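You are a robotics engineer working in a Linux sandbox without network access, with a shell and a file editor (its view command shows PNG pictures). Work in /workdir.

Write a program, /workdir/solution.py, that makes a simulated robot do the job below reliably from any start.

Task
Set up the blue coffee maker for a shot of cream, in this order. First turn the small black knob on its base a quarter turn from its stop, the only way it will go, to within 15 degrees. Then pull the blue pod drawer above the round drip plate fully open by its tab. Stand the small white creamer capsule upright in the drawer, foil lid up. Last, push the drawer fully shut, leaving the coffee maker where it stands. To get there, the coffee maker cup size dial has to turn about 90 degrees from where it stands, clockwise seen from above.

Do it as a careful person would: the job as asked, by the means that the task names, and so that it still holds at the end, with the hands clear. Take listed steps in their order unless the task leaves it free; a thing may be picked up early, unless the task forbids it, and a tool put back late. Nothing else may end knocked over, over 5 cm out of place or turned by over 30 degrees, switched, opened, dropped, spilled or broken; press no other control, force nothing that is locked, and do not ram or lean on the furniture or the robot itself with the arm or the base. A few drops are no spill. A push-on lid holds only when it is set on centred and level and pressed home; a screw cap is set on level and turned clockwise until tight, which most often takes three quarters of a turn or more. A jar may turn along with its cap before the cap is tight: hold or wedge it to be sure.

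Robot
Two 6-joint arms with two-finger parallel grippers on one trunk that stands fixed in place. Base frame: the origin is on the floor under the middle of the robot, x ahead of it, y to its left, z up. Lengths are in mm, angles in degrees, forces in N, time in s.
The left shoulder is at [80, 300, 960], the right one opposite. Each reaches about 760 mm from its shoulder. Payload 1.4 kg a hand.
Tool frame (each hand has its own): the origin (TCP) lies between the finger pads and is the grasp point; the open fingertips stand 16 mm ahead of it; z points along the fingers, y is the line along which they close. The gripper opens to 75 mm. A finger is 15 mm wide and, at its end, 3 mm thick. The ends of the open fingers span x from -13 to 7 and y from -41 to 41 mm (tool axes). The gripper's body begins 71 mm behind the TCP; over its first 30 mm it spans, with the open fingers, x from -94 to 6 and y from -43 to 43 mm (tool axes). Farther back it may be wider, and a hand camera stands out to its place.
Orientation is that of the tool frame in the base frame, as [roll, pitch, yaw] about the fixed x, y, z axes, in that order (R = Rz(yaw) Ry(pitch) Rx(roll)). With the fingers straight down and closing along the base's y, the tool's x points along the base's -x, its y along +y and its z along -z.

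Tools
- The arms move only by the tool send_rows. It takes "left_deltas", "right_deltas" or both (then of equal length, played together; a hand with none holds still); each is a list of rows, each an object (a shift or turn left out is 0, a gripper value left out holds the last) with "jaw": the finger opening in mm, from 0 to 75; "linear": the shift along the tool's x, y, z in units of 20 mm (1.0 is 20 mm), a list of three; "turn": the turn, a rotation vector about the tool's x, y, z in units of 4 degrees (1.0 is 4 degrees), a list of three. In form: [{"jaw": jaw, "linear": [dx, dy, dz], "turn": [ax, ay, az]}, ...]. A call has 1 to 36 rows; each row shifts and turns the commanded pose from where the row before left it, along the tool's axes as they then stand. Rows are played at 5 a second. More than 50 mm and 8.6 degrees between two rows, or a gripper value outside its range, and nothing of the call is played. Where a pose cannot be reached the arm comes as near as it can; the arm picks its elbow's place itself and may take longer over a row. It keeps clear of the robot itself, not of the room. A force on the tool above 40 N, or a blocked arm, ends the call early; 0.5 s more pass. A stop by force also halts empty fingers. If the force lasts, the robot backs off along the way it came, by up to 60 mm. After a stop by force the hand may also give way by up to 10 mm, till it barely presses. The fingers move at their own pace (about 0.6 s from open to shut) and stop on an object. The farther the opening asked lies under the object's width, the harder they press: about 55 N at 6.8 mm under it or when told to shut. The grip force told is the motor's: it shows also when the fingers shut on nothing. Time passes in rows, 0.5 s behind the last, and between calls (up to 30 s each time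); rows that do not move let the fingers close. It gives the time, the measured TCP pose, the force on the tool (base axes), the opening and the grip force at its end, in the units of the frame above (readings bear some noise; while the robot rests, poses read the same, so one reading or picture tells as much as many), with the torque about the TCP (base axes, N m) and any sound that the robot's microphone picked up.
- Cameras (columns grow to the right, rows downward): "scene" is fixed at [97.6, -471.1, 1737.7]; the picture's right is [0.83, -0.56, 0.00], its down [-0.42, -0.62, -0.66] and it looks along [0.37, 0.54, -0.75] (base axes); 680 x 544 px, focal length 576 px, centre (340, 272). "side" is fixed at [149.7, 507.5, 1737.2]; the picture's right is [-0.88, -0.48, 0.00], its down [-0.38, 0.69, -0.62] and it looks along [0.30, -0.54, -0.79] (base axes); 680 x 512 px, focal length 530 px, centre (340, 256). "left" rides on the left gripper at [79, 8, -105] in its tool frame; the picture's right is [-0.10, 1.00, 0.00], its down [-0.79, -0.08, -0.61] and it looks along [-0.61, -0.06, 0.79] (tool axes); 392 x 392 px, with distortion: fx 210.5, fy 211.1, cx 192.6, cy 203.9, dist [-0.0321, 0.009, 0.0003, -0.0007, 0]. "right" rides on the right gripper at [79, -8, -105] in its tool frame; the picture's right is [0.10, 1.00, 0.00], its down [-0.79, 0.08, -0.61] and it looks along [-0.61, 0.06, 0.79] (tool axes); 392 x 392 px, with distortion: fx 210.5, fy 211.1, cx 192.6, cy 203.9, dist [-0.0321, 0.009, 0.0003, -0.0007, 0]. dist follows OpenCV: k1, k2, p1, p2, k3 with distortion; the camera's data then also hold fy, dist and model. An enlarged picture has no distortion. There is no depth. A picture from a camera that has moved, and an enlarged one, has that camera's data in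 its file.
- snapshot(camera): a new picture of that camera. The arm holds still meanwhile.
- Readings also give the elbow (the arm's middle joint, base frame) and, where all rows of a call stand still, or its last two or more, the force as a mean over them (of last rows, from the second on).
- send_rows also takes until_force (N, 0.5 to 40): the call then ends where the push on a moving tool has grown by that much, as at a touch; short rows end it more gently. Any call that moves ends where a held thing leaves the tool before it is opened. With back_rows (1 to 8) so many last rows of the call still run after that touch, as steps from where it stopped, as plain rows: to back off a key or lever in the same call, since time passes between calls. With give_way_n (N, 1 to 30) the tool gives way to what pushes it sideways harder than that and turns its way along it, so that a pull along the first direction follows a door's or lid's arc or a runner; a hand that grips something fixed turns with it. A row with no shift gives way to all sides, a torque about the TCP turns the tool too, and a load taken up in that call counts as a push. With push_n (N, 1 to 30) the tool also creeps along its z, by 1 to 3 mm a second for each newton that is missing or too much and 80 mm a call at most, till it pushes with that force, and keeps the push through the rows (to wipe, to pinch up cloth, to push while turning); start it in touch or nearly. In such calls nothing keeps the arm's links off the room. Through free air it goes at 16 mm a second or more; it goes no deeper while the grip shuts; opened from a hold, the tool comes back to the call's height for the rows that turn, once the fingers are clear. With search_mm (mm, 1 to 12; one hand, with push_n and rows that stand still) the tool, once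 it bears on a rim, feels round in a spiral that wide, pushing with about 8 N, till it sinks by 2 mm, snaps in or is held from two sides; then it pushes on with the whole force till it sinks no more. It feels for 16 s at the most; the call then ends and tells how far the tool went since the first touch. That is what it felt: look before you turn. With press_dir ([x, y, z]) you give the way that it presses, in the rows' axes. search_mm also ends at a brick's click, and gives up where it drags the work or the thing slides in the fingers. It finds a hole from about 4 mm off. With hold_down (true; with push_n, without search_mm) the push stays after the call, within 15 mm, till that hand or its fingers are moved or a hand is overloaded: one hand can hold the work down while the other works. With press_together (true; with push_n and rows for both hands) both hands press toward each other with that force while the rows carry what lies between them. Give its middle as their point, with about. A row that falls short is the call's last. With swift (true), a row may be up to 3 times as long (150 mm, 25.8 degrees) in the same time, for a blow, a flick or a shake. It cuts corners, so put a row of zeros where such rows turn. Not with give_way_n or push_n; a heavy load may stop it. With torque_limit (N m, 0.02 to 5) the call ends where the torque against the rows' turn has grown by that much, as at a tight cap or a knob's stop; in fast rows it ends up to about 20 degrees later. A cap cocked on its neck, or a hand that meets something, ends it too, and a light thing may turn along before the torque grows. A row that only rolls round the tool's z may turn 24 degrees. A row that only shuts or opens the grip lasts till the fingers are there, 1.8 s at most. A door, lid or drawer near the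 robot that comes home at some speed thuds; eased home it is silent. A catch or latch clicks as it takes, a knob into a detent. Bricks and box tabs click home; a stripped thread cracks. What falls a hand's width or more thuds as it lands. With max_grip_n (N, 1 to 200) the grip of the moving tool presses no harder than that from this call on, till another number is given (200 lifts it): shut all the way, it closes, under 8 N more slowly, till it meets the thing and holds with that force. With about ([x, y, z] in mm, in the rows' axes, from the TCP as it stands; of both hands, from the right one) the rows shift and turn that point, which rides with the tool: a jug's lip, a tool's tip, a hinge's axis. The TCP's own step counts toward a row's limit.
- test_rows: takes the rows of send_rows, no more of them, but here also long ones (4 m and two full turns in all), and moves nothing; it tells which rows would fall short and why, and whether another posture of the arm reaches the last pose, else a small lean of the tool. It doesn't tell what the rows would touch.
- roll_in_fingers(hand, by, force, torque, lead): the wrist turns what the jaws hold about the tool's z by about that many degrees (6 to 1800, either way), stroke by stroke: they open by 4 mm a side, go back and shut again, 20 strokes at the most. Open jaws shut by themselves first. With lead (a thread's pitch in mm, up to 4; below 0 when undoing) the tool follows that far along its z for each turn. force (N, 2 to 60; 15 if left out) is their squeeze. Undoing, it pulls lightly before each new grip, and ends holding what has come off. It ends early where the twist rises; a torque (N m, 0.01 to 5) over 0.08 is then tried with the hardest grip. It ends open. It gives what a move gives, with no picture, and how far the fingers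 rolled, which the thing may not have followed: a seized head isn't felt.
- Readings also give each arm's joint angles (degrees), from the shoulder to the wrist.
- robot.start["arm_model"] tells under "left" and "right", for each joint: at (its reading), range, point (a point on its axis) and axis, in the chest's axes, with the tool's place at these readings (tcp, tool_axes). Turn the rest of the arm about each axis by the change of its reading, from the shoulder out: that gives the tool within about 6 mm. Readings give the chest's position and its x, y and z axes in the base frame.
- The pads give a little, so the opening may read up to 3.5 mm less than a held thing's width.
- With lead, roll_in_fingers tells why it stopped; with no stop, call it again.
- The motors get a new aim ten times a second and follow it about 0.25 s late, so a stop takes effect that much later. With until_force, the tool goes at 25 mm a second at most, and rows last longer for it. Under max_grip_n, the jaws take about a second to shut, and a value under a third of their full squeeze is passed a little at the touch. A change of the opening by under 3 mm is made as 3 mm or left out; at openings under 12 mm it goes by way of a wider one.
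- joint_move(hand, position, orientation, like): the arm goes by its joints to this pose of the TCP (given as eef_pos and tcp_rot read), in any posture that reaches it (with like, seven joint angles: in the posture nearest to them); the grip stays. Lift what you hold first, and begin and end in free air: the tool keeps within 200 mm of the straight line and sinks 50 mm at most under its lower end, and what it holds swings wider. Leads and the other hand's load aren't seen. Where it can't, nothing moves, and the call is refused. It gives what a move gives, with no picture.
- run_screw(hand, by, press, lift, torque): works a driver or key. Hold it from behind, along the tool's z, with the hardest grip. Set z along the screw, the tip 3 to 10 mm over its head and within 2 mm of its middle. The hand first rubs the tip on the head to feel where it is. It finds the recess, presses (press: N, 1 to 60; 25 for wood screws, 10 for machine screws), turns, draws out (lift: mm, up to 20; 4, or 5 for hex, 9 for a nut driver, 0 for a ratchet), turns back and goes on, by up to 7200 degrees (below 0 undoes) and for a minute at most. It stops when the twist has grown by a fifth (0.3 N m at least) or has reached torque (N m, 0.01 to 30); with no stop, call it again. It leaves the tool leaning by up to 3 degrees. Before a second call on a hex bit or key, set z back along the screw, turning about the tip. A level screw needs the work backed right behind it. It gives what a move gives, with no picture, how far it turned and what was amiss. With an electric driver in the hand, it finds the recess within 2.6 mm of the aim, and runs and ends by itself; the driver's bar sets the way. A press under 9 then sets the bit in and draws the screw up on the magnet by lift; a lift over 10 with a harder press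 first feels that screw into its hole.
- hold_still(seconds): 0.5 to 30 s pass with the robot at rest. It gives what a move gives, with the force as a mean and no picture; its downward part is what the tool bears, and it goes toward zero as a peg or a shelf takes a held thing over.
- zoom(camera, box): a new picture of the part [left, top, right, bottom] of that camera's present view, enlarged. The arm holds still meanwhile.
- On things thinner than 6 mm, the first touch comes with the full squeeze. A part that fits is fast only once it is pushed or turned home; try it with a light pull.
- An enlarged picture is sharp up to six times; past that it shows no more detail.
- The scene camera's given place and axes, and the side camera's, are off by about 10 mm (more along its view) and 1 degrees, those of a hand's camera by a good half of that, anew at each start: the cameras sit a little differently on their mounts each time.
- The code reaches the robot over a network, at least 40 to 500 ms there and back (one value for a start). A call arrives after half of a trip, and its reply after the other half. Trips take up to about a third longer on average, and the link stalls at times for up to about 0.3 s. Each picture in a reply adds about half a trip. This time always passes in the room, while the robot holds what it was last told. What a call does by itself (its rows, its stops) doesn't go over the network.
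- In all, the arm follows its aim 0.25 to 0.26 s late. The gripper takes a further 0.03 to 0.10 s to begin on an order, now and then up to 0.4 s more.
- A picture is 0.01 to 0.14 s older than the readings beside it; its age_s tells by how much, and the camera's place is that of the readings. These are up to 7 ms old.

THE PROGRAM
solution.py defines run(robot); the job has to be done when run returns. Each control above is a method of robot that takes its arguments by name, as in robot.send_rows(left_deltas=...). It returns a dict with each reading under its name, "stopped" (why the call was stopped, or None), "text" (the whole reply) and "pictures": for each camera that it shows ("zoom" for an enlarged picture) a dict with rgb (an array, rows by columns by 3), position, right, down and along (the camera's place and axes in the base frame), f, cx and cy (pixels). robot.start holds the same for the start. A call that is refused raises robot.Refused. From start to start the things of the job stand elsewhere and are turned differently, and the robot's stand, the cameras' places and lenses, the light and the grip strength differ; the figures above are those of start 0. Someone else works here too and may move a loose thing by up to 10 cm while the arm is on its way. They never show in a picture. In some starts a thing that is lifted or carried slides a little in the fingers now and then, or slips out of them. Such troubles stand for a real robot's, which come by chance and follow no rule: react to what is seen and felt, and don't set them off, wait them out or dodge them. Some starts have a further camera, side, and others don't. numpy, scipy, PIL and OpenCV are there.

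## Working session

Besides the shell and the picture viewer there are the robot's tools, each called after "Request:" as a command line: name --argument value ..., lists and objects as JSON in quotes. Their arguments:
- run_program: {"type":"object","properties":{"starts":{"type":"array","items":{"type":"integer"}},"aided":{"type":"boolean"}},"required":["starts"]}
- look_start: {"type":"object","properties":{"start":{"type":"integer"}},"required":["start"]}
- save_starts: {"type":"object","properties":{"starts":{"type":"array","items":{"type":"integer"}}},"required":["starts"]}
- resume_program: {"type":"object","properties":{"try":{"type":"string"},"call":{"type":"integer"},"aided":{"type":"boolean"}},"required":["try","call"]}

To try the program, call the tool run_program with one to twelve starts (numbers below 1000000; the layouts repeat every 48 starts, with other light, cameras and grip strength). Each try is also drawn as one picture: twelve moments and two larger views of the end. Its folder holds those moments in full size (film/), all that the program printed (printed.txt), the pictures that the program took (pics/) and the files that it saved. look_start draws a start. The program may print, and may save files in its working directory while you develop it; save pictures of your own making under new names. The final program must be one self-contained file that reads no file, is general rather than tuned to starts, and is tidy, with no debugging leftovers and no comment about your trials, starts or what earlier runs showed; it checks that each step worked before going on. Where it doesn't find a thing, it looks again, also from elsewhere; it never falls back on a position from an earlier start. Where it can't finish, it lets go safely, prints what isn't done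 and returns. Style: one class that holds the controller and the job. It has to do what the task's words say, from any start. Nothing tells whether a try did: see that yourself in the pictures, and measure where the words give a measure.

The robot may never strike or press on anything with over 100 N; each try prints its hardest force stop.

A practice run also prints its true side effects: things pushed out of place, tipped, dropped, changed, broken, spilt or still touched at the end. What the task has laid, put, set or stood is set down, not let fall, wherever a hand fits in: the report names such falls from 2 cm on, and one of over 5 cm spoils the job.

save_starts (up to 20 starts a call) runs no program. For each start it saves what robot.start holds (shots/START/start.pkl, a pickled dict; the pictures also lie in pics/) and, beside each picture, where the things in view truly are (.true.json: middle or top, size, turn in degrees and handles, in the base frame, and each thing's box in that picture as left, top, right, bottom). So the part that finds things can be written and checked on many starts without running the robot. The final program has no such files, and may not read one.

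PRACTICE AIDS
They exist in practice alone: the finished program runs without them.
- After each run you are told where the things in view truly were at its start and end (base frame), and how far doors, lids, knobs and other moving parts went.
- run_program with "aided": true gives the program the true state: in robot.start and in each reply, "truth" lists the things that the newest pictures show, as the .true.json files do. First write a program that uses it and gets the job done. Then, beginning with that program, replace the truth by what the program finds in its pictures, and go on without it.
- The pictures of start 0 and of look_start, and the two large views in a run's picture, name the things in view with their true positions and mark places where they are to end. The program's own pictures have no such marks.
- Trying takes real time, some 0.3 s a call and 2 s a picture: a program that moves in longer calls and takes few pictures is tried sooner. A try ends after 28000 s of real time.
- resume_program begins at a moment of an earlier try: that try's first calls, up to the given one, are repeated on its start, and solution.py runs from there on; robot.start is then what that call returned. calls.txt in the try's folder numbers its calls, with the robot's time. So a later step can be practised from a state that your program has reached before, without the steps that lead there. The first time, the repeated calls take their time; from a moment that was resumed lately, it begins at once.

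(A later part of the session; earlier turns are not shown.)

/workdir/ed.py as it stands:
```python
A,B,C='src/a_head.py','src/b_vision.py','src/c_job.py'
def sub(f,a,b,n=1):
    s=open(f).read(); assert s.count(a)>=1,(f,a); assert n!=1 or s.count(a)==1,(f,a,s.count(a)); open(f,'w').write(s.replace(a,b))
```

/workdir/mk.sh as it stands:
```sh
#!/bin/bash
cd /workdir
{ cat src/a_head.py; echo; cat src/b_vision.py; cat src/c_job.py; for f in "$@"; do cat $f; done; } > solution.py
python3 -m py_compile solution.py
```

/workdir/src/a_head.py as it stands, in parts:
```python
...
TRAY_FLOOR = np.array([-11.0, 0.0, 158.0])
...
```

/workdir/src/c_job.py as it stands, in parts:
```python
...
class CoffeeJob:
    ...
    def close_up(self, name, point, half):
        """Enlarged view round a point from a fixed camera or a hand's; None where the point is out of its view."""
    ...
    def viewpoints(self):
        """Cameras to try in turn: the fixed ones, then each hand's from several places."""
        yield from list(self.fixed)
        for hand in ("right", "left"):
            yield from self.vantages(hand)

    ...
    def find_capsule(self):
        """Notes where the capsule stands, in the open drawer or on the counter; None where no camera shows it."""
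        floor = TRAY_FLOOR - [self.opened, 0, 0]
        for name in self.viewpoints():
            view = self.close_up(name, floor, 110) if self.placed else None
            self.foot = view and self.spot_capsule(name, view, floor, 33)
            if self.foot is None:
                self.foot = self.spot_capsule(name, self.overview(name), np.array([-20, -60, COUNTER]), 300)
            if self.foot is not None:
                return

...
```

Request:
run_program --starts '[4,10,18]' --aided true

```text
start 4: the program ran to its end; ended at 59 s after 49 calls; force stops 0; side effects: creamer tipped; creamer was dropped, not set down; picture: runs/017_start4/film.png
truly, at the start (base frame, mm): coffee maker cup size dial middle [569.0, 49.0, 997.0], turned to 0.0 degrees (shut 0.0, open 120.0); coffee maker pod drawer middle [610.0, 8.0, 1119.0], slid to 0.0 (shut 0.0, open 95.0); plain creamer cup middle [611.0, -158.0, 962.0], turned 10.0 degrees; sideboard drawer middle [581.0, 205.0, 804.0], slid to 0.0 (shut 0.0, open 254.0); mug middle [589.0, 450.0, 1002.0], turned 0.0 degrees; silicone bar mat middle [625.0, 225.0, 951.0], turned 0.0 degrees; coffee maker brew button middle [559.0, -24.0, 989.0], slid to -0.0 (shut 0.0, open 3.0); mug middle [695.0, 332.0, 1001.0], turned -75.0 degrees; coffee maker middle [641.0, 4.0, 1088.0], turned -97.0 degrees
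truly, at the end (base frame, mm): coffee maker cup size dial middle [569.0, 49.0, 997.0], turned to 0.0 degrees (shut 0.0, open 120.0); coffee maker pod drawer middle [610.0, 8.0, 1119.0], slid to 0.0 (shut 0.0, open 95.0); plain creamer cup middle [628.0, -107.0, 962.0], turned -169.0 degrees; sideboard drawer middle [581.0, 205.0, 804.0], slid to 0.0 (shut 0.0, open 254.0); mug middle [589.0, 450.0, 1002.0], turned 0.0 degrees; silicone bar mat middle [625.0, 225.0, 951.0], turned 0.0 degrees; coffee maker brew button middle [559.0, -24.0, 989.0], slid to -0.0 (shut 0.0, open 3.0); mug middle [695.0, 332.0, 1001.0], turned -75.0 degrees; coffee maker middle [641.0, 4.0, 1088.0], turned -97.0 degrees
truly, parts that move: coffee maker cup size dial turns from 0 (shut) to 120 (open) degrees: 0 at the start, 0 to 0 on the way, 0 at the end; coffee maker pod drawer slides from 0 (shut) to 95 (open) mm: 0 at the start, 0 to 0 on the way, 0 at the end; sideboard drawer slides from 0 (shut) to 254 (open) mm: 0 at the start, 0 to 0 on the way, 0 at the end; coffee maker brew button slides from 0 (shut) to 3 (open) mm: -0 at the start, -0 to -0 on the way, -0 at the end; coffee maker water lid turns from 0 (shut) to 100 (open) degrees: -0 at the start, -0 to -0 on the way, -0 at the end
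                                                                                                                                                                                                                                                                                                                                                                                                                                                                                                                                                                                                                                                                                                                                                                  
                                                                                                                                                                                                                                                                                                                                                                                                                                                                                                                                                                                                                                                                                                                                                                                                                                                                                                                                                                                                                                                                                                                                                                                                                                                                                                                                                                                                                                                                                                                                                           

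   -> [ -11.  -164.8   -3. ] [611.0, -158.0, 962.0]
drop from 120 tilt 10
   -> None [628.0, -107.0, 962.0]
[{'name': 'plain creamer cup', 'centre': [628.0, -107.0, 962.0], 'size': [38.0, 38.0, 24.0], 'yaw': -169.0, 'tilt': 180, 'foot_top_z': [950.0, 974.0]}]

start 10: the program ran to its end; ended at 85 s after 76 calls; force stops 0; side effects: creamer tipped; creamer was dropped, not set down; picture: runs/017_start10/film.png
truly, at the start (base frame, mm): coffee maker cup size dial middle [569.0, 49.0, 997.0], turned to 0.0 degrees (shut 0.0, open 120.0); coffee maker pod drawer middle [610.0, 8.0, 1119.0], slid to 0.0 (shut 0.0, open 95.0); plain creamer cup middle [561.0, -124.0, 962.0], turned 66.0 degrees; sideboard drawer middle [581.0, 205.0, 804.0], slid to 0.0 (shut 0.0, open 254.0); mug middle [589.0, 450.0, 1002.0], turned 0.0 degrees; silicone bar mat middle [625.0, 225.0, 951.0], turned 0.0 degrees; coffee maker brew button middle [559.0, -24.0, 989.0], slid to -0.0 (shut 0.0, open 3.0); mug middle [695.0, 332.0, 1001.0], turned -75.0 degrees; coffee maker middle [641.0, 4.0, 1088.0], turned -97.0 degrees
truly, at the end (base frame, mm): coffee maker cup size dial middle [569.0, 49.0, 997.0], turned to 0.0 degrees (shut 0.0, open 120.0); coffee maker pod drawer middle [610.0, 8.0, 1119.0], slid to 0.0 (shut 0.0, open 95.0); plain creamer cup middle [730.0, -85.0, 962.0], turned 163.0 degrees; sideboard drawer middle [581.0, 205.0, 804.0], slid to 0.0 (shut 0.0, open 254.0); mug middle [589.0, 450.0, 1002.0], turned 0.0 degrees; silicone bar mat middle [625.0, 225.0, 951.0], turned 0.0 degrees; coffee maker brew button middle [559.0, -24.0, 989.0], slid to -0.0 (shut 0.0, open 3.0); mug middle [695.0, 332.0, 1001.0], turned -75.0 degrees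; coffee maker middle [641.0, 4.0, 1088.0], turned -97.0 degrees
truly, parts that move: coffee maker cup size dial turns from 0 (shut) to 120 (open) degrees: 0 at the start, 0 to 0 on the way, 0 at the end; coffee maker pod drawer slides from 0 (shut) to 95 (open) mm: 0 at the start, 0 to 0 on the way, 0 at the end; sideboard drawer slides from 0 (shut) to 254 (open) mm: 0 at the start, 0 to 0 on the way, 0 at the end; coffee maker brew button slides from 0 (shut) to 3 (open) mm: -0 at the start, -0 to -0 on the way, -0 at the end; coffee maker water lid turns from 0 (shut) to 100 (open) degrees: -0 at the start, -0 to -0 on the way, -0 at the end
                                                                                                                                                                                                                                                                                                                                                                                                                                                                                                                                                                                                                                                                                             
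                                                                                                                                                                                                                                                                                                                                                                                                                                                                                                                                                                                                                                                                                                                                                                                                                                                                                                                                                                                                                                                                                                                                                                                                                                                                                                                                                                                                                                                                                                                                                           

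   -> [ -62.4 -138.1   -3. ] [561.0, -124.0, 962.0]
drop from 60 tilt 6
   -> [ -48.7 -135.5   -3. ] [575.0, -123.0, 962.0]
drop from 120 tilt 16
   -> None [730.0, -85.0, 962.0]
[{'name': 'plain creamer cup', 'centre': [730.0, -85.0, 962.0], 'size': [38.0, 38.0, 24.0], 'yaw': 163.0, 'tilt': 180, 'foot_top_z': [950.0, 974.0]}]

start 18: the program ran to its end; ended at 68 s after 50 calls; force stops 0; side effects: creamer tipped; creamer was dropped, not set down; picture: runs/017_start18/film.png
truly, at the start (base frame, mm): coffee maker cup size dial middle [569.0, 49.0, 997.0], turned to 0.0 degrees (shut 0.0, open 120.0); coffee maker pod drawer middle [610.0, 8.0, 1119.0], slid to 0.0 (shut 0.0, open 95.0); plain creamer cup middle [625.0, -151.0, 962.0], turned -38.0 degrees; sideboard drawer middle [581.0, 205.0, 804.0], slid to 0.0 (shut 0.0, open 254.0); mug middle [589.0, 450.0, 1002.0], turned 0.0 degrees; silicone bar mat middle [625.0, 225.0, 951.0], turned 0.0 degrees; coffee maker brew button middle [559.0, -24.0, 989.0], slid to -0.0 (shut 0.0, open 3.0); mug middle [695.0, 332.0, 1001.0], turned -75.0 degrees; coffee maker middle [641.0, 4.0, 1088.0], turned -97.0 degrees
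truly, at the end (base frame, mm): coffee maker cup size dial middle [569.0, 49.0, 997.0], turned to 0.0 degrees (shut 0.0, open 120.0); coffee maker pod drawer middle [610.0, 8.0, 1119.0], slid to 0.0 (shut 0.0, open 95.0); plain creamer cup middle [827.0, -106.0, 964.0], turned 98.0 degrees; sideboard drawer middle [581.0, 205.0, 804.0], slid to 0.0 (shut 0.0, open 254.0); mug middle [589.0, 450.0, 1002.0], turned 0.0 degrees; silicone bar mat middle [625.0, 225.0, 951.0], turned 0.0 degrees; coffee maker brew button middle [559.0, -24.0, 989.0], slid to -0.0 (shut 0.0, open 3.0); mug middle [695.0, 332.0, 1001.0], turned -75.0 degrees; coffee maker middle [641.0, 4.0, 1088.0], turned -97.0 degrees
truly, parts that move: coffee maker cup size dial turns from 0 (shut) to 120 (open) degrees: 0 at the start, 0 to 0 on the way, 0 at the end; coffee maker pod drawer slides from 0 (shut) to 95 (open) mm: 0 at the start, 0 to 0 on the way, 0 at the end; sideboard drawer slides from 0 (shut) to 254 (open) mm: 0 at the start, 0 to 0 on the way, 0 at the end; coffee maker brew button slides from 0 (shut) to 3 (open) mm: -0 at the start, -0 to -0 on the way, -0 at the end; coffee maker water lid turns from 0 (shut) to 100 (open) degrees: -0 at the start, -0 to -0 on the way, -0 at the end; air conditioner front grille turns from 0 (shut) to 85 (open) degrees: -0 at the start, -0 to -0 on the way, -0 at the end
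                                                                                                                                                                                                                                                                                                                                                                                                                                                                                                                                                                                                                                                                                                                                                                     
                                                                                                                                                                                                                                                                                                                                                                                                                                                                                                                                                                                                                                                                                                                                                                                                                                                                                                                                                                                                                                                                                                                                                                                                                                                                                                                                                                                                                                                                                                                                                           

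   -> [   4.3 -156.4   -2.9] [625.0, -151.0, 962.0]
drop from 180 tilt 17
   -> None [827.0, -106.0, 964.0]
[{'name': 'plain creamer cup', 'centre': [827.0, -106.0, 964.0], 'size': [38.0, 38.0, 24.0], 'yaw': 98.0, 'tilt': 83, 'foot_top_z': [938.0, 991.0]}]
```

```bash
cd /workdir && python3 - <<'E'
exec(open('ed.py').read())
sub(C,'''        """Notes where the capsule stands, in the open drawer or on the counter; None where no camera shows it."""
        floor = TRAY_FLOOR - [self.opened, 0, 0]
        for name in self.viewpoints():
            view = self.close_up(name, floor, 110) if self.placed else None
''','''        """Notes where the capsule stands, in the open drawer or on the counter; None where no camera shows it."""
        floor, self.foot = TRAY_FLOOR - [self.opened, 0, 0], None
        for name in self.viewpoints():
            view = self.close_up(name, floor, 110) if self.opened > 60 else None
''')
E
cat > src/y_noside.py <<'E'
_run = run
def run(robot):
    robot.start['pictures'].pop('side', None); _run(robot)
E
./mk.sh src/z_debug.py src/y_noside.py
```

```text
(no output)
```

Request:
run_program --starts '[17,19,20,21,23,25,27,30,35,37,39,45]' --aided true

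```text
start 17: the program ran to its end; ended at 178 s after 122 calls; force stops 0; side effects: none; picture: runs/018_start17/film.png
truly, at the start (base frame, mm): coffee maker cup size dial middle [569.0, 49.0, 997.0], turned to 0.0 degrees (shut 0.0, open 120.0); coffee maker pod drawer middle [610.0, 8.0, 1119.0], slid to 0.0 (shut 0.0, open 95.0); plain creamer cup middle [658.0, -116.0, 962.0], turned 10.0 degrees; sideboard drawer middle [581.0, 205.0, 804.0], slid to 0.0 (shut 0.0, open 254.0); mug middle [589.0, 450.0, 1002.0], turned 0.0 degrees; coffee maker brew button middle [559.0, -24.0, 989.0], slid to -0.0 (shut 0.0, open 3.0); silicone bar mat middle [625.0, 225.0, 951.0], turned 0.0 degrees; mug middle [695.0, 332.0, 1001.0], turned -75.0 degrees; coffee maker middle [641.0, 4.0, 1088.0], turned -97.0 degrees
truly, at the end (base frame, mm): coffee maker cup size dial middle [569.0, 50.0, 997.0], turned to 90.2 degrees (shut 0.0, open 120.0); coffee maker pod drawer middle [610.0, 8.0, 1119.0], slid to 0.0 (shut 0.0, open 95.0); plain creamer cup middle [634.0, 4.0, 1124.0], turned 8.0 degrees; sideboard drawer middle [581.0, 205.0, 804.0], slid to 0.0 (shut 0.0, open 254.0); mug middle [589.0, 450.0, 1002.0], turned 0.0 degrees; coffee maker brew button middle [558.0, -24.0, 989.0], slid to -0.0 (shut 0.0, open 3.0); silicone bar mat middle [625.0, 225.0, 951.0], turned 0.0 degrees; mug middle [695.0, 332.0, 1001.0], turned -75.0 degrees; coffee maker middle [641.0, 4.0, 1088.0], turned -97.0 degrees
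truly, parts that move: coffee maker cup size dial turns from 0 (shut) to 120 (open) degrees: 0 at the start, 0 to 90.2 on the way, 90.2 at the end; coffee maker pod drawer slides from 0 (shut) to 95 (open) mm: 0 at the start, 0 to 95 on the way, 0 at the end; sideboard drawer slides from 0 (shut) to 254 (open) mm: 0 at the start, 0 to 0 on the way, 0 at the end; coffee maker brew button slides from 0 (shut) to 3 (open) mm: -0 at the start, -0 to -0 on the way, -0 at the end; coffee maker water lid turns from 0 (shut) to 100 (open) degrees: -0 at the start, -0 to -0 on the way, -0 at the end; air conditioner front grille turns from 0 (shut) to 85 (open) degrees: -0 at the start, -0 to -0 on the way, -0 at the end
                                                                                                                                                                                                                                                                                                                                                                                                                                                                                                                                                                                                                                                                                                                                                                                                                                                                                                                                                                                                                            
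                                                                                                                                                                                                                                                                                                                                                                                                                                                                                                                                                                                                                                                                                                                                                                                                                                                                                                                                                                                                                                                                                                                                                                                                                                                                                                                                                                                                                                                                                                                                                           

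cpu 28 []

start 19: the program ran to its end; ended at 197 s after 119 calls; force stops 0; side effects: none; picture: runs/018_start19/film.png
truly, at the start (base frame, mm): coffee maker cup size dial middle [619.0, 99.0, 997.0], turned to 0.0 degrees (shut 0.0, open 120.0); coffee maker pod drawer middle [660.0, 58.0, 1119.0], slid to 0.0 (shut 0.0, open 95.0); plain creamer cup middle [556.0, -60.0, 962.0], turned 132.0 degrees; sideboard drawer middle [631.0, 255.0, 804.0], slid to 0.0 (shut 0.0, open 254.0); silicone bar mat middle [675.0, 275.0, 951.0], turned 0.0 degrees; mug middle [639.0, 500.0, 1002.0], turned 0.0 degrees; coffee maker brew button middle [609.0, 26.0, 989.0], slid to -0.0 (shut 0.0, open 3.0); mug middle [745.0, 382.0, 1001.0], turned -75.0 degrees; coffee maker middle [691.0, 54.0, 1088.0], turned -97.0 degrees
truly, at the end (base frame, mm): coffee maker cup size dial middle [618.0, 100.0, 997.0], turned to 90.6 degrees (shut 0.0, open 120.0); coffee maker pod drawer middle [659.0, 58.0, 1119.0], slid to 0.0 (shut 0.0, open 95.0); plain creamer cup middle [682.0, 55.0, 1124.0], turned 136.0 degrees; sideboard drawer middle [631.0, 255.0, 804.0], slid to 0.0 (shut 0.0, open 254.0); silicone bar mat middle [675.0, 275.0, 951.0], turned 0.0 degrees; mug middle [639.0, 500.0, 1002.0], turned 0.0 degrees; coffee maker brew button middle [608.0, 26.0, 989.0], slid to -0.0 (shut 0.0, open 3.0); mug middle [745.0, 382.0, 1001.0], turned -75.0 degrees; coffee maker middle [690.0, 54.0, 1088.0], turned -97.0 degrees
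truly, parts that move: coffee maker cup size dial turns from 0 (shut) to 120 (open) degrees: 0 at the start, 0 to 90.6 on the way, 90.6 at the end; coffee maker pod drawer slides from 0 (shut) to 95 (open) mm: 0 at the start, 0 to 95 on the way, 0 at the end; sideboard drawer slides from 0 (shut) to 254 (open) mm: 0 at the start, 0 to 0 on the way, 0 at the end; coffee maker brew button slides from 0 (shut) to 3 (open) mm: -0 at the start, -0 to -0 on the way, -0 at the end; coffee maker water lid turns from 0 (shut) to 100 (open) degrees: -0 at the start, -0 to -0 on the way, -0 at the end; air conditioner front grille turns from 0 (shut) to 85 (open) degrees: -0 at the start, -0 to -0 on the way, -0 at the end
                                                                                                                                                                                                                                                                                                                                                                                                                                                                                                                                                                                                                                                                                                                                                                                                                                                                                                                                                                                                                            
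                                                                                                                                                                                                                                                                                                                                                                                                                                                                                                                                                                                                                                                                                                                                                                                                                                                                                                                                                                                                                                                                                                                                                                                                                                                                                                                                                                                                                                                                                                                                                           

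cpu 25 []

start 20: the program ran to its end; ended at 193 s after 129 calls; force stops 0; side effects: none; picture: runs/018_start20/film.png
truly, at the start (base frame, mm): coffee maker cup size dial middle [619.0, 149.0, 997.0], turned to 0.0 degrees (shut 0.0, open 120.0); coffee maker pod drawer middle [660.0, 108.0, 1119.0], slid to 0.0 (shut 0.0, open 95.0); plain creamer cup middle [610.0, -43.0, 962.0], turned 152.0 degrees; sideboard drawer middle [631.0, 305.0, 804.0], slid to 0.0 (shut 0.0, open 254.0); silicone bar mat middle [675.0, 325.0, 951.0], turned 0.0 degrees; coffee maker brew button middle [609.0, 76.0, 989.0], slid to -0.0 (shut 0.0, open 3.0); mug middle [639.0, 550.0, 1002.0], turned 0.0 degrees; mug middle [745.0, 432.0, 1001.0], turned -75.0 degrees; coffee maker middle [691.0, 104.0, 1088.0], turned -97.0 degrees
truly, at the end (base frame, mm): coffee maker cup size dial middle [619.0, 150.0, 997.0], turned to 89.9 degrees (shut 0.0, open 120.0); coffee maker pod drawer middle [660.0, 109.0, 1119.0], slid to 0.0 (shut 0.0, open 95.0); plain creamer cup middle [681.0, 110.0, 1124.0], turned 163.0 degrees; sideboard drawer middle [631.0, 305.0, 804.0], slid to 0.0 (shut 0.0, open 254.0); silicone bar mat middle [675.0, 325.0, 951.0], turned 0.0 degrees; coffee maker brew button middle [608.0, 77.0, 989.0], slid to -0.0 (shut 0.0, open 3.0); mug middle [639.0, 550.0, 1002.0], turned 0.0 degrees; mug middle [745.0, 432.0, 1001.0], turned -75.0 degrees; coffee maker middle [691.0, 105.0, 1088.0], turned -97.0 degrees
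truly, parts that move: coffee maker cup size dial turns from 0 (shut) to 120 (open) degrees: 0 at the start, 0 to 89.9 on the way, 89.9 at the end; coffee maker pod drawer slides from 0 (shut) to 95 (open) mm: 0 at the start, 0 to 95 on the way, 0 at the end; sideboard drawer slides from 0 (shut) to 254 (open) mm: 0 at the start, 0 to 0 on the way, 0 at the end; coffee maker brew button slides from 0 (shut) to 3 (open) mm: -0 at the start, -0 to -0 on the way, -0 at the end; coffee maker water lid turns from 0 (shut) to 100 (open) degrees: -0 at the start, -0 to -0 on the way, -0 at the end; air conditioner front grille turns from 0 (shut) to 85 (open) degrees: -0 at the start, -0 to -0 on the way, -0 at the end
                                                                                                                                                                                                                                                                                                                                                                                                                                                                                                                                                                                                                                                                                                                                                                                                                                                                                                                                                                                                                            
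                                                                                                                                                                                                                                                                                                                                                                                                                                                                                                                                                                                                                                                                                                                                                                                                                                                                                                                                                                                                                                                                                                                                                                                                                                                                                                                                                                                                                                                                                                                                                           

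cpu 28 []

start 21: the program ran to its end; ended at 211 s after 127 calls; force stops 0; side effects: none; picture: runs/018_start21/film.png
truly, at the start (base frame, mm): coffee maker cup size dial middle [569.0, 49.0, 997.0], turned to 0.0 degrees (shut 0.0, open 120.0); coffee maker pod drawer middle [610.0, 8.0, 1119.0], slid to 0.0 (shut 0.0, open 95.0); plain creamer cup middle [678.0, -153.0, 962.0], turned 90.0 degrees; sideboard drawer middle [581.0, 205.0, 804.0], slid to 0.0 (shut 0.0, open 254.0); mug middle [589.0, 450.0, 1002.0], turned 0.0 degrees; silicone bar mat middle [625.0, 225.0, 951.0], turned 0.0 degrees; coffee maker brew button middle [559.0, -24.0, 989.0], slid to -0.0 (shut 0.0, open 3.0); mug middle [695.0, 332.0, 1001.0], turned -75.0 degrees; coffee maker middle [641.0, 4.0, 1088.0], turned -97.0 degrees
truly, at the end (base frame, mm): coffee maker cup size dial middle [568.0, 48.0, 997.0], turned to 90.2 degrees (shut 0.0, open 120.0); coffee maker pod drawer middle [610.0, 7.0, 1119.0], slid to 0.0 (shut 0.0, open 95.0); plain creamer cup middle [630.0, 4.0, 1124.0], turned 74.0 degrees; sideboard drawer middle [581.0, 205.0, 804.0], slid to 0.0 (shut 0.0, open 254.0); mug middle [589.0, 450.0, 1002.0], turned 0.0 degrees; coffee maker brew button middle [559.0, -25.0, 989.0], slid to -0.0 (shut 0.0, open 3.0); silicone bar mat middle [625.0, 225.0, 951.0], turned 0.0 degrees; mug middle [695.0, 332.0, 1001.0], turned -75.0 degrees; coffee maker middle [641.0, 3.0, 1088.0], turned -97.0 degrees
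truly, parts that move: coffee maker cup size dial turns from 0 (shut) to 120 (open) degrees: 0 at the start, 0 to 90.2 on the way, 90.2 at the end; coffee maker pod drawer slides from 0 (shut) to 95 (open) mm: 0 at the start, 0 to 95 on the way, 0 at the end; sideboard drawer slides from 0 (shut) to 254 (open) mm: 0 at the start, 0 to 0 on the way, 0 at the end; coffee maker brew button slides from 0 (shut) to 3 (open) mm: -0 at the start, -0 to -0 on the way, -0 at the end; coffee maker water lid turns from 0 (shut) to 100 (open) degrees: -0 at the start, -0 to -0 on the way, -0 at the end; air conditioner front grille turns from 0 (shut) to 85 (open) degrees: -0 at the start, -0 to -0 on the way, -0 at the end
                                                                                                                                                                                                                                                                                                                                                                                                                                                                                                                                                                                                                                                                                                                                                                                                                                                                                                                                                                                                                            
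                                                                                                                                                                                                                                                                                                                                                                                                                                                                                                                                                                                                                                                                                                                                                                                                                                                                                                                                                                                                                                                                                                                                                                                                                                                                                                                                                                                                                                                                                                                                                           

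cpu 29 []

start 23: the program ran to its end; ended at 183 s after 126 calls; force stops 0; side effects: none; picture: runs/018_start23/film.png
truly, at the start (base frame, mm): coffee maker cup size dial middle [569.0, 99.0, 997.0], turned to 0.0 degrees (shut 0.0, open 120.0); coffee maker pod drawer middle [610.0, 58.0, 1119.0], slid to 0.0 (shut 0.0, open 95.0); plain creamer cup middle [557.0, -62.0, 962.0], turned -10.0 degrees; sideboard drawer middle [581.0, 255.0, 804.0], slid to 0.0 (shut 0.0, open 254.0); silicone bar mat middle [625.0, 275.0, 951.0], turned 0.0 degrees; mug middle [589.0, 500.0, 1002.0], turned 0.0 degrees; coffee maker brew button middle [559.0, 26.0, 989.0], slid to -0.0 (shut 0.0, open 3.0); mug middle [695.0, 382.0, 1001.0], turned -75.0 degrees
truly, at the end (base frame, mm): coffee maker cup size dial middle [569.0, 100.0, 997.0], turned to 90.2 degrees (shut 0.0, open 120.0); coffee maker pod drawer middle [610.0, 58.0, 1119.0], slid to 0.1 (shut 0.0, open 95.0); plain creamer cup middle [628.0, 59.0, 1124.0], turned -18.0 degrees; sideboard drawer middle [581.0, 255.0, 804.0], slid to 0.0 (shut 0.0, open 254.0); silicone bar mat middle [625.0, 275.0, 951.0], turned 0.0 degrees; mug middle [589.0, 500.0, 1002.0], turned 0.0 degrees; coffee maker brew button middle [559.0, 26.0, 989.0], slid to -0.0 (shut 0.0, open 3.0); mug middle [695.0, 382.0, 1001.0], turned -75.0 degrees
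truly, parts that move: coffee maker cup size dial turns from 0 (shut) to 120 (open) degrees: 0 at the start, 0 to 90.2 on the way, 90.2 at the end; coffee maker pod drawer slides from 0 (shut) to 95 (open) mm: 0 at the start, 0 to 94.7 on the way, 0.1 at the end; sideboard drawer slides from 0 (shut) to 254 (open) mm: 0 at the start, 0 to 0 on the way, 0 at the end; coffee maker brew button slides from 0 (shut) to 3 (open) mm: -0 at the start, -0 to -0 on the way, -0 at the end; coffee maker water lid turns from 0 (shut) to 100 (open) degrees: -0 at the start, -0 to -0 on the way, -0 at the end; air conditioner front grille turns from 0 (shut) to 85 (open) degrees: -0 at the start, -0 to -0 on the way, -0 at the end
                                                                                                                                                                                                                                                                                                                                                                                                                                                                                                                                                                                                                                                                                                                                                                                                                                                                                                                                                                                                                            
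                                                                                                                                                                                                                                                                                                                                                                                                                                                                                                                                                                                                                                                                                                                                                                                                                                                                                                                                                                                                                                                                                                                                                                                                                                                                                                                                                                                                                                                                                                                                                           

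cpu 29 []

start 25: the program ran to its end; ended at 278 s after 160 calls; force stops 0; side effects: none; picture: runs/018_start25/film.png
truly, at the start (base frame, mm): coffee maker cup size dial middle [669.0, 99.0, 997.0], turned to 0.0 degrees (shut 0.0, open 120.0); coffee maker pod drawer middle [710.0, 58.0, 1119.0], slid to 0.0 (shut 0.0, open 95.0); plain creamer cup middle [682.0, -109.0, 962.0], turned 175.0 degrees; sideboard drawer middle [681.0, 255.0, 804.0], slid to 0.0 (shut 0.0, open 254.0); silicone bar mat middle [725.0, 275.0, 951.0], turned 0.0 degrees; mug middle [689.0, 500.0, 1002.0], turned 0.0 degrees; coffee maker brew button middle [659.0, 26.0, 989.0], slid to -0.0 (shut 0.0, open 3.0); mug middle [795.0, 382.0, 1001.0], turned -75.0 degrees
truly, at the end (base frame, mm): coffee maker cup size dial middle [668.0, 99.0, 997.0], turned to 89.5 degrees (shut 0.0, open 120.0); coffee maker pod drawer middle [710.0, 58.0, 1119.0], slid to 0.0 (shut 0.0, open 95.0); plain creamer cup middle [730.0, 56.0, 1124.0], turned -152.0 degrees; sideboard drawer middle [681.0, 255.0, 804.0], slid to 0.0 (shut 0.0, open 254.0); silicone bar mat middle [725.0, 275.0, 951.0], turned 0.0 degrees; mug middle [689.0, 500.0, 1002.0], turned 0.0 degrees; coffee maker brew button middle [658.0, 26.0, 989.0], slid to -0.0 (shut 0.0, open 3.0); mug middle [795.0, 382.0, 1001.0], turned -75.0 degrees
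truly, parts that move: coffee maker cup size dial turns from 0 (shut) to 120 (open) degrees: 0 at the start, 0 to 89.5 on the way, 89.5 at the end; coffee maker pod drawer slides from 0 (shut) to 95 (open) mm: 0 at the start, 0 to 95 on the way, 0 at the end; sideboard drawer slides from 0 (shut) to 254 (open) mm: 0 at the start, 0 to 0 on the way, 0 at the end; coffee maker brew button slides from 0 (shut) to 3 (open) mm: -0 at the start, -0 to -0 on the way, -0 at the end; coffee maker water lid turns from 0 (shut) to 100 (open) degrees: -0 at the start, -0 to -0 on the way, -0 at the end; air conditioner front grille turns from 0 (shut) to 85 (open) degrees: -0 at the start, -0 to -0 on the way, -0 at the end
                                                                                                                                                                                                                                                                                                                                                                                                                                                                                                                                                                                                                                                                                                                                                                                                                                                                                                                                                                                                                            
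                                                                                                                                                                                                                                                                                                                                                                                                                                                                                                                                                                                                                                                                                                                                                                                                                                                                                                                                                                                                                                                                                                                                                                                                                                                                                                                                                                                                                                                                                                                                                           

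cpu 39 []

start 27: the program ran to its end; ended at 235 s after 148 calls; force stops 0; side effects: none; picture: runs/018_start27/film.png
truly, at the start (base frame, mm): coffee maker cup size dial middle [619.0, 99.0, 997.0], turned to 0.0 degrees (shut 0.0, open 120.0); coffee maker pod drawer middle [660.0, 58.0, 1119.0], slid to 0.0 (shut 0.0, open 95.0); plain creamer cup middle [703.0, -108.0, 962.0], turned 158.0 degrees; sideboard drawer middle [631.0, 255.0, 804.0], slid to 0.0 (shut 0.0, open 254.0); silicone bar mat middle [675.0, 275.0, 951.0], turned 0.0 degrees; mug middle [639.0, 500.0, 1002.0], turned 0.0 degrees; coffee maker brew button middle [609.0, 26.0, 989.0], slid to -0.0 (shut 0.0, open 3.0); mug middle [745.0, 382.0, 1001.0], turned -75.0 degrees
truly, at the end (base frame, mm): coffee maker cup size dial middle [619.0, 99.0, 997.0], turned to 89.9 degrees (shut 0.0, open 120.0); coffee maker pod drawer middle [660.0, 58.0, 1119.0], slid to 0.0 (shut 0.0, open 95.0); plain creamer cup middle [677.0, 57.0, 1124.0], turned -177.0 degrees; sideboard drawer middle [631.0, 255.0, 804.0], slid to 0.0 (shut 0.0, open 254.0); silicone bar mat middle [675.0, 275.0, 951.0], turned 0.0 degrees; mug middle [639.0, 500.0, 1002.0], turned 0.0 degrees; coffee maker brew button middle [609.0, 26.0, 989.0], slid to -0.0 (shut 0.0, open 3.0); mug middle [745.0, 382.0, 1001.0], turned -75.0 degrees
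truly, parts that move: coffee maker cup size dial turns from 0 (shut) to 120 (open) degrees: 0 at the start, 0 to 89.9 on the way, 89.9 at the end; coffee maker pod drawer slides from 0 (shut) to 95 (open) mm: 0 at the start, 0 to 95 on the way, 0 at the end; sideboard drawer slides from 0 (shut) to 254 (open) mm: 0 at the start, 0 to 0 on the way, 0 at the end; coffee maker brew button slides from 0 (shut) to 3 (open) mm: -0 at the start, -0 to -0 on the way, -0 at the end; coffee maker water lid turns from 0 (shut) to 100 (open) degrees: -0 at the start, -0 to -0 on the way, -0 at the end; air conditioner front grille turns from 0 (shut) to 85 (open) degrees: -0 at the start, -0 to -0 on the way, -0 at the end
                                                                                                                                                                                                                                                                                                                                                                                                                                                                                                                                                                                                                                                                                                                                                                                                                                                                                                                                                                                                                            
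                                                                                                                                                                                                                                                                                                                                                                                                                                                                                                                                                                                                                                                                                                                                                                                                                                                                                                                                                                                                                                                                                                                                                                                                                                                                                                                                                                                                                                                                                                                                                           

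cpu 33 []

start 30: the program ran to its end; ended at 271 s after 169 calls; force stops 0; side effects: none; picture: runs/018_start30/film.png
truly, at the start (base frame, mm): coffee maker cup size dial middle [569.0, 149.0, 997.0], turned to 0.0 degrees (shut 0.0, open 120.0); coffee maker pod drawer middle [610.0, 108.0, 1119.0], slid to 0.0 (shut 0.0, open 95.0); plain creamer cup middle [647.0, -19.0, 962.0], turned -161.0 degrees; sideboard drawer middle [581.0, 305.0, 804.0], slid to 0.0 (shut 0.0, open 254.0); silicone bar mat middle [625.0, 325.0, 951.0], turned 0.0 degrees; coffee maker brew button middle [559.0, 76.0, 989.0], slid to -0.0 (shut 0.0, open 3.0); mug middle [589.0, 550.0, 1002.0], turned 0.0 degrees; mug middle [695.0, 432.0, 1001.0], turned -75.0 degrees
truly, at the end (base frame, mm): coffee maker cup size dial middle [569.0, 149.0, 997.0], turned to 89.6 degrees (shut 0.0, open 120.0); coffee maker pod drawer middle [610.0, 108.0, 1119.0], slid to 0.0 (shut 0.0, open 95.0); plain creamer cup middle [627.0, 107.0, 1124.0], turned -167.0 degrees; sideboard drawer middle [581.0, 305.0, 804.0], slid to 0.0 (shut 0.0, open 254.0); silicone bar mat middle [625.0, 325.0, 951.0], turned 0.0 degrees; coffee maker brew button middle [559.0, 76.0, 989.0], slid to -0.0 (shut 0.0, open 3.0); mug middle [589.0, 550.0, 1002.0], turned 0.0 degrees; mug middle [695.0, 432.0, 1001.0], turned -75.0 degrees
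truly, parts that move: coffee maker cup size dial turns from 0 (shut) to 120 (open) degrees: 0 at the start, 0 to 89.6 on the way, 89.6 at the end; coffee maker pod drawer slides from 0 (shut) to 95 (open) mm: 0 at the start, 0 to 95 on the way, 0 at the end; sideboard drawer slides from 0 (shut) to 254 (open) mm: 0 at the start, 0 to 0 on the way, 0 at the end; coffee maker brew button slides from 0 (shut) to 3 (open) mm: -0 at the start, -0 to -0 on the way, -0 at the end; coffee maker water lid turns from 0 (shut) to 100 (open) degrees: -0 at the start, -0 to -0 on the way, -0 at the end; air conditioner front grille turns from 0 (shut) to 85 (open) degrees: -0 at the start, -0 to -0 on the way, -0 at the end
                                                                                                                                                                                                                                                                                                                                                                                                                                                                                                                                                                                                                                                                                                                                                                                                                                                                                                                                                                        
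                                                                                                                                                                                                                                                                                                                                                                                                                                                                                                                                                                                                                                                                                                                                                                                                                                                                                                                                                                                                                                                                                                                                                                                                                                                                                                                                                                                                                                                                                                                                                           

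cpu 44 ['load_capsule: the capsule is not where it was seen']

start 35: the program ran to its end; ended at 237 s after 164 calls; force stops 0; side effects: none; picture: runs/018_start35/film.png
truly, at the start (base frame, mm): coffee maker cup size dial middle [619.0, 99.0, 997.0], turned to 0.0 degrees (shut 0.0, open 120.0); coffee maker pod drawer middle [660.0, 58.0, 1119.0], slid to 0.0 (shut 0.0, open 95.0); plain creamer cup middle [543.0, -101.0, 962.0], turned -87.0 degrees; sideboard drawer middle [631.0, 255.0, 804.0], slid to 0.0 (shut 0.0, open 254.0); silicone bar mat middle [675.0, 275.0, 951.0], turned 0.0 degrees; mug middle [639.0, 500.0, 1002.0], turned 0.0 degrees; coffee maker brew button middle [609.0, 26.0, 989.0], slid to -0.0 (shut 0.0, open 3.0); mug middle [745.0, 382.0, 1001.0], turned -75.0 degrees
truly, at the end (base frame, mm): coffee maker cup size dial middle [618.0, 99.0, 997.0], turned to 90.0 degrees (shut 0.0, open 120.0); coffee maker pod drawer middle [660.0, 58.0, 1119.0], slid to 0.0 (shut 0.0, open 95.0); plain creamer cup middle [679.0, 56.0, 1124.0], turned -78.0 degrees; sideboard drawer middle [631.0, 255.0, 804.0], slid to 0.0 (shut 0.0, open 254.0); silicone bar mat middle [675.0, 275.0, 951.0], turned 0.0 degrees; mug middle [639.0, 500.0, 1002.0], turned 0.0 degrees; coffee maker brew button middle [608.0, 26.0, 989.0], slid to -0.0 (shut 0.0, open 3.0); mug middle [745.0, 382.0, 1001.0], turned -75.0 degrees
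truly, parts that move: coffee maker cup size dial turns from 0 (shut) to 120 (open) degrees: 0 at the start, 0 to 90 on the way, 90 at the end; coffee maker pod drawer slides from 0 (shut) to 95 (open) mm: 0 at the start, 0 to 95 on the way, 0 at the end; sideboard drawer slides from 0 (shut) to 254 (open) mm: 0 at the start, 0 to 0 on the way, 0 at the end; coffee maker brew button slides from 0 (shut) to 3 (open) mm: -0 at the start, -0 to -0 on the way, -0 at the end; coffee maker water lid turns from 0 (shut) to 100 (open) degrees: -0 at the start, -0 to -0 on the way, -0 at the end; air conditioner front grille turns from 0 (shut) to 85 (open) degrees: -0 at the start, -0 to -0 on the way, -0 at the end
                                                                                                                                                                                                                                                                                                                                                                                                                                                                                                                                                                                                                                                                                                                                                                                                                                                                                                                                                                        
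                                                                                                                                                                                                                                                                                                                                                                                                                                                                                                                                                                                                                                                                                                                                                                                                                                                                                                                                                                                                                                                                                                                                                                                                                                                                                                                                                                                                                                                                                                                                                           

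cpu 39 ['load_capsule: the capsule is not where it was seen']

start 37: the program ran to its end; ended at 180 s after 120 calls; force stops 0; side effects: none; picture: runs/018_start37/film.png
truly, at the start (base frame, mm): coffee maker cup size dial middle [619.0, 49.0, 997.0], turned to 0.0 degrees (shut 0.0, open 120.0); coffee maker pod drawer middle [660.0, 8.0, 1119.0], slid to 0.0 (shut 0.0, open 95.0); plain creamer cup middle [566.0, -164.0, 962.0], turned -103.0 degrees; sideboard drawer middle [631.0, 205.0, 804.0], slid to 0.0 (shut 0.0, open 254.0); silicone bar mat middle [675.0, 225.0, 951.0], turned 0.0 degrees; mug middle [639.0, 450.0, 1002.0], turned 0.0 degrees; coffee maker brew button middle [609.0, -24.0, 989.0], slid to -0.0 (shut 0.0, open 3.0); mug middle [745.0, 332.0, 1001.0], turned -75.0 degrees; quail figurine middle [733.0, 550.0, 1025.0], turned 170.0 degrees
truly, at the end (base frame, mm): coffee maker cup size dial middle [619.0, 49.0, 997.0], turned to 89.5 degrees (shut 0.0, open 120.0); coffee maker pod drawer middle [660.0, 7.0, 1119.0], slid to 0.0 (shut 0.0, open 95.0); plain creamer cup middle [678.0, 6.0, 1124.0], turned -120.0 degrees; sideboard drawer middle [631.0, 205.0, 804.0], slid to 0.0 (shut 0.0, open 254.0); silicone bar mat middle [675.0, 225.0, 951.0], turned 0.0 degrees; mug middle [639.0, 450.0, 1002.0], turned 0.0 degrees; coffee maker brew button middle [609.0, -25.0, 989.0], slid to -0.0 (shut 0.0, open 3.0); mug middle [745.0, 332.0, 1001.0], turned -75.0 degrees; quail figurine middle [733.0, 550.0, 1025.0], turned 170.0 degrees
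truly, parts that move: coffee maker cup size dial turns from 0 (shut) to 120 (open) degrees: 0 at the start, 0 to 89.5 on the way, 89.5 at the end; coffee maker pod drawer slides from 0 (shut) to 95 (open) mm: 0 at the start, 0 to 95 on the way, 0 at the end; sideboard drawer slides from 0 (shut) to 254 (open) mm: 0 at the start, 0 to 0 on the way, 0 at the end; coffee maker brew button slides from 0 (shut) to 3 (open) mm: -0 at the start, -0 to -0 on the way, -0 at the end; coffee maker water lid turns from 0 (shut) to 100 (open) degrees: -0 at the start, -0 to -0 on the way, -0 at the end; air conditioner front grille turns from 0 (shut) to 85 (open) degrees: -0 at the start, -0 to -0 on the way, -0 at the end
                                                                                                                                                                                                                                                                                                                                                                                                                                                                                                                                                                                                                                                                                                                                                                                                                                                                                                                                                                                                                            
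                                                                                                                                                                                                                                                                                                                                                                                                                                                                                                                                                                                                                                                                                                                                                                                                                                                                                                                                                                                                                                                                                                                                                                                                                                                                                                                                                                                                                                                                                                                                                           

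cpu 27 []

start 39: the program ran to its end; ended at 266 s after 162 calls; force stops 0; side effects: none; picture: runs/018_start39/film.png
truly, at the start (base frame, mm): coffee maker cup size dial middle [669.0, 99.0, 997.0], turned to 0.0 degrees (shut 0.0, open 120.0); coffee maker pod drawer middle [710.0, 58.0, 1119.0], slid to 0.0 (shut 0.0, open 95.0); plain creamer cup middle [635.0, -99.0, 962.0], turned 178.0 degrees; sideboard drawer middle [681.0, 255.0, 804.0], slid to 0.0 (shut 0.0, open 254.0); silicone bar mat middle [725.0, 275.0, 951.0], turned 0.0 degrees; mug middle [689.0, 500.0, 1002.0], turned 0.0 degrees; coffee maker brew button middle [659.0, 26.0, 989.0], slid to -0.0 (shut 0.0, open 3.0); mug middle [795.0, 382.0, 1001.0], turned -75.0 degrees
truly, at the end (base frame, mm): coffee maker cup size dial middle [668.0, 98.0, 997.0], turned to 89.8 degrees (shut 0.0, open 120.0); coffee maker pod drawer middle [710.0, 57.0, 1119.0], slid to 0.0 (shut 0.0, open 95.0); plain creamer cup middle [728.0, 57.0, 1124.0], turned -163.0 degrees; sideboard drawer middle [681.0, 255.0, 804.0], slid to 0.0 (shut 0.0, open 254.0); silicone bar mat middle [725.0, 275.0, 951.0], turned 0.0 degrees; mug middle [689.0, 500.0, 1002.0], turned 0.0 degrees; coffee maker brew button middle [659.0, 25.0, 989.0], slid to -0.0 (shut 0.0, open 3.0); mug middle [795.0, 382.0, 1001.0], turned -75.0 degrees
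truly, parts that move: coffee maker cup size dial turns from 0 (shut) to 120 (open) degrees: 0 at the start, 0 to 89.8 on the way, 89.8 at the end; coffee maker pod drawer slides from 0 (shut) to 95 (open) mm: 0 at the start, 0 to 95 on the way, 0 at the end; sideboard drawer slides from 0 (shut) to 254 (open) mm: 0 at the start, 0 to 0 on the way, 0 at the end; coffee maker brew button slides from 0 (shut) to 3 (open) mm: -0 at the start, -0 to -0 on the way, -0 at the end; coffee maker water lid turns from 0 (shut) to 100 (open) degrees: -0 at the start, -0 to -0 on the way, -0 at the end; air conditioner front grille turns from 0 (shut) to 85 (open) degrees: -0 at the start, -0 to -0 on the way, -0 at the end
                                                                                                                                                                                                                                                                                                                                                                                                                                                                                                                                                                                                                                                                                                                                                                                                                                                                                                                                                                                                                            
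                                                                                                                                                                                                                                                                                                                                                                                                                                                                                                                                                                                                                                                                                                                                                                                                                                                                                                                                                                                                                                                                                                                                                                                                                                                                                                                                                                                                                                                                                                                                                           

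cpu 37 []

start 45: the program ran to its end; ended at 317 s after 197 calls; force stops 0; side effects: none; picture: runs/018_start45/film.png
truly, at the start (base frame, mm): coffee maker cup size dial middle [669.0, 99.0, 997.0], turned to 0.0 degrees (shut 0.0, open 120.0); coffee maker pod drawer middle [710.0, 58.0, 1119.0], slid to 0.0 (shut 0.0, open 95.0); plain creamer cup middle [604.0, -54.0, 962.0], turned 79.0 degrees; sideboard drawer middle [681.0, 255.0, 804.0], slid to 0.0 (shut 0.0, open 254.0); silicone bar mat middle [725.0, 275.0, 951.0], turned 0.0 degrees; mug middle [689.0, 500.0, 1002.0], turned 0.0 degrees; coffee maker brew button middle [659.0, 26.0, 989.0], slid to -0.0 (shut 0.0, open 3.0); mug middle [795.0, 382.0, 1001.0], turned -75.0 degrees
truly, at the end (base frame, mm): coffee maker cup size dial middle [669.0, 100.0, 997.0], turned to 89.9 degrees (shut 0.0, open 120.0); coffee maker pod drawer middle [710.0, 58.0, 1119.0], slid to 0.1 (shut 0.0, open 95.0); plain creamer cup middle [725.0, 57.0, 1124.0], turned 101.0 degrees; sideboard drawer middle [681.0, 255.0, 804.0], slid to 0.0 (shut 0.0, open 254.0); silicone bar mat middle [725.0, 275.0, 951.0], turned 0.0 degrees; mug middle [689.0, 500.0, 1002.0], turned 0.0 degrees; coffee maker brew button middle [658.0, 27.0, 989.0], slid to -0.0 (shut 0.0, open 3.0); mug middle [795.0, 382.0, 1001.0], turned -75.0 degrees
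truly, parts that move: coffee maker cup size dial turns from 0 (shut) to 120 (open) degrees: 0 at the start, 0 to 89.9 on the way, 89.9 at the end; coffee maker pod drawer slides from 0 (shut) to 95 (open) mm: 0 at the start, 0 to 95 on the way, 0.1 at the end; sideboard drawer slides from 0 (shut) to 254 (open) mm: 0 at the start, 0 to 0 on the way, 0 at the end; coffee maker brew button slides from 0 (shut) to 3 (open) mm: -0 at the start, -0 to -0 on the way, -0 at the end; coffee maker water lid turns from 0 (shut) to 100 (open) degrees: -0 at the start, -0 to -0 on the way, -0 at the end; air conditioner front grille turns from 0 (shut) to 85 (open) degrees: -0 at the start, -0 to -0 on the way, -0 at the end
                                                                                                                                                                                                                                                                                                                                                                                                                                                                                                                                                                                                                                                                                                                                                                                                                                                                                                                                                                        
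                                                                                                                                                                                                                                                                                                                                                                                                                                                                                                                                                                                                                                                                                                                                                                                                                                                                                                                                                                                                                                                                                                                                                                                                                                                                                                                                                                                                                                                                                                                                                           

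cpu 49 ['load_capsule: the capsule is not where it was seen']
```

```bash
cd /workdir && for s in 30 35 45; do echo "== $s"; grep "^>> \(spot_capsule\|sight\|plan_err\)\|^!!" runs/018_start$s/printed.txt | grep -v "None$" | sed 's/  */ /g; s/namespace//; s/_capsule//; s/>> //' | cut -c1-70 | tr '\n' '|' | cut -c1-1100; echo; done; for r in runs/018_*; do echo -n "${r:14}: "; grep "^>> check_load" $r/printed.txt | sed 's/.* l\([0-9.]*\) r\([-0-9.]*\) \[\(.*\)\]/l\1 (\3)/; s/  */ /g' | tr '\n' ' '; echo; done
```

```text
== 30
spot scene 300 -> [ 24.1 -124.3 -3. ]|plan_errand -> (hand='right', place=array([-120., -135., -3.]))|sight right 10 -> [ 18.2 -122.3 -2.4]|sight right 5 -> [ 15.5 -118.7 -2. ]|sight right 3 -> [ 14.8 -118.5 -2.2]|spot scene 300 -> [-117.5 -136.7 -2.9]|plan_errand -> (hand='left', place=None)|spot scene 300 -> [-116.7 -138.1 -2.9]|plan_errand -> (hand='left', place=None)|!! load the capsule is not where it was seen|spot scene 300 -> [ -55.1 -123. -3. ]|plan_errand -> (hand='left', place=None)|sight left 10 -> [ -57.7 -120.1 -2.6]|sight left 5 -> [ -57.7 -119.9 -3.6]|sight left 3 -> [ -56.8 -119.7 -3.9]|spot scene 33 -> [-111.4 0.2 158.1]|

== 35
spot scene 300 -> [-128.2 -172.6 -3. ]|plan_errand -> (hand='left', place=None)|spot scene 300 -> [-127.6 -172.9 -3. ]|plan_errand -> (hand='left', place=None)|!! load the capsule is not where it was seen|spot scene 300 -> [ -54.4 -137.7 -3. ]|plan_errand -> (hand='right', place=array([-120., -135., -3.]))|sight right 10 -> [ -56.5 -138.5 -2.6]|sight right 5 -> [ -57.8 -135.4 -2.2]|sight right 3 -> [ -58.2 -134.8 -2.5]|spot scene 300 -> [-120.8 -137.8 -3. ]|plan_errand -> (hand='left', place=None)|sight left 10 -> [-122.6 -136.8 -2. ]|sight left 5 -> [-122.4 -137.4 -1.3]|sight left 3 -> [-121.8 -137.2 -1.7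]|spot scene 33 -> [-107.4 1.9 158.1]|

== 45
spot scene 300 -> [-123.4 -124.8 -2.9]|plan_errand -> (hand='left', place=None)|spot scene 300 -> [-121.4 -125.6 -2.9]|plan_errand -> (hand='right', place=array([-140., -135., -3.]))|sight right 10 -> [-122.9 -125.3 -2.3]|sight right 5 -> [-122.1 -124.3 -2. ]|sight right 3 -> [-121.9 -124.6 -1.6]|spot scene 300 -> [-140.1 -136.6 -2.9]|plan_errand -> (hand='left', place=None)|!! load the capsule is not where it was seen|spot scene 300 -> [ -66.7 -152.4 -2.9]|plan_errand -> (hand='right', place=array([-140., -135., -3.]))|sight right 10 -> [ -69.6 -153.5 -2.6]|sight right 5 -> [ -69. -153.1 -1.8]|sight right 3 -> [ -69.1 -152.9 -1.8]|spot scene 300 -> [-142.9 -136.3 -2.9]|plan_errand -> (hand='left', place=None)|sight left 10 -> [-144.9 -134.3 -1. ]|sight left 5 -> [-144.9 -133.7 -1.1]|sight left 3 -> [-144.8 -133.8 -1.5]|spot scene 33 -> [-109.9 3.4 158.1]|

17: l1.3 (19.6 0.2 27.7) l14.4 (21. -0. 25.7) 
19: l0.8 (14.2 -0.6 25.2) l14.7 (13.9 -0.4 24.8) 
20: l2.2 (11.7 -0.8 22.8) l11.8 (11.7 -0.7 22.9) 
21: l4.3 (19.7 0.1 26.3) l16.8 (20.2 0.1 25.5) 
23: l4.2 (12.8 -0.6 22.2) l9.0 (12.6 -0.6 22.4) 
25: l1.6 (20.3 0.1 27.5) l0.2 (20.1 0.2 27.7) l0.7 (14.4 -0.3 24.7) l17.2 (15.1 -0.1 24. ) 
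27: l0.2 (19.3 0.3 23.8) l3.6 (19.2 0.3 23.9) l3.2 (19.3 -0.4 26.7) l12.9 (18.6 -0.4 27.9) 
30: l0.6 (17.8 0.2 20.5) l2.9 (17.1 -0.2 21.7) l3.9 (19.4 -0.5 25.5) l3.8 (19.4 -0.3 25.3) 
35: l3.7 (18.6 0.4 27.3) l2.1 (18.3 0.3 28. ) l2.5 (18.3 0. 26.4) l12.8 (18.1 0.1 26.7) 
37: l2.7 (20. -0.1 26.2) l21.7 (20.6 0. 24.8) 
39: l2.7 (20.5 0.4 25.7) l1.4 (20.2 0.4 26.1) l0.5 (18.5 -0.3 25.9) l21.7 (17.4 -0.3 27. ) 
45: l1.0 (12.8 0.4 23.2) l1.0 (12.6 0.4 23.5) l3.1 (17.2 0.4 24.3) l2.0 (17.1 0.4 24.5) l1.2 (18.2 -0.4 26.4) l24.3 (17.1 -0.8 29. ) 
```

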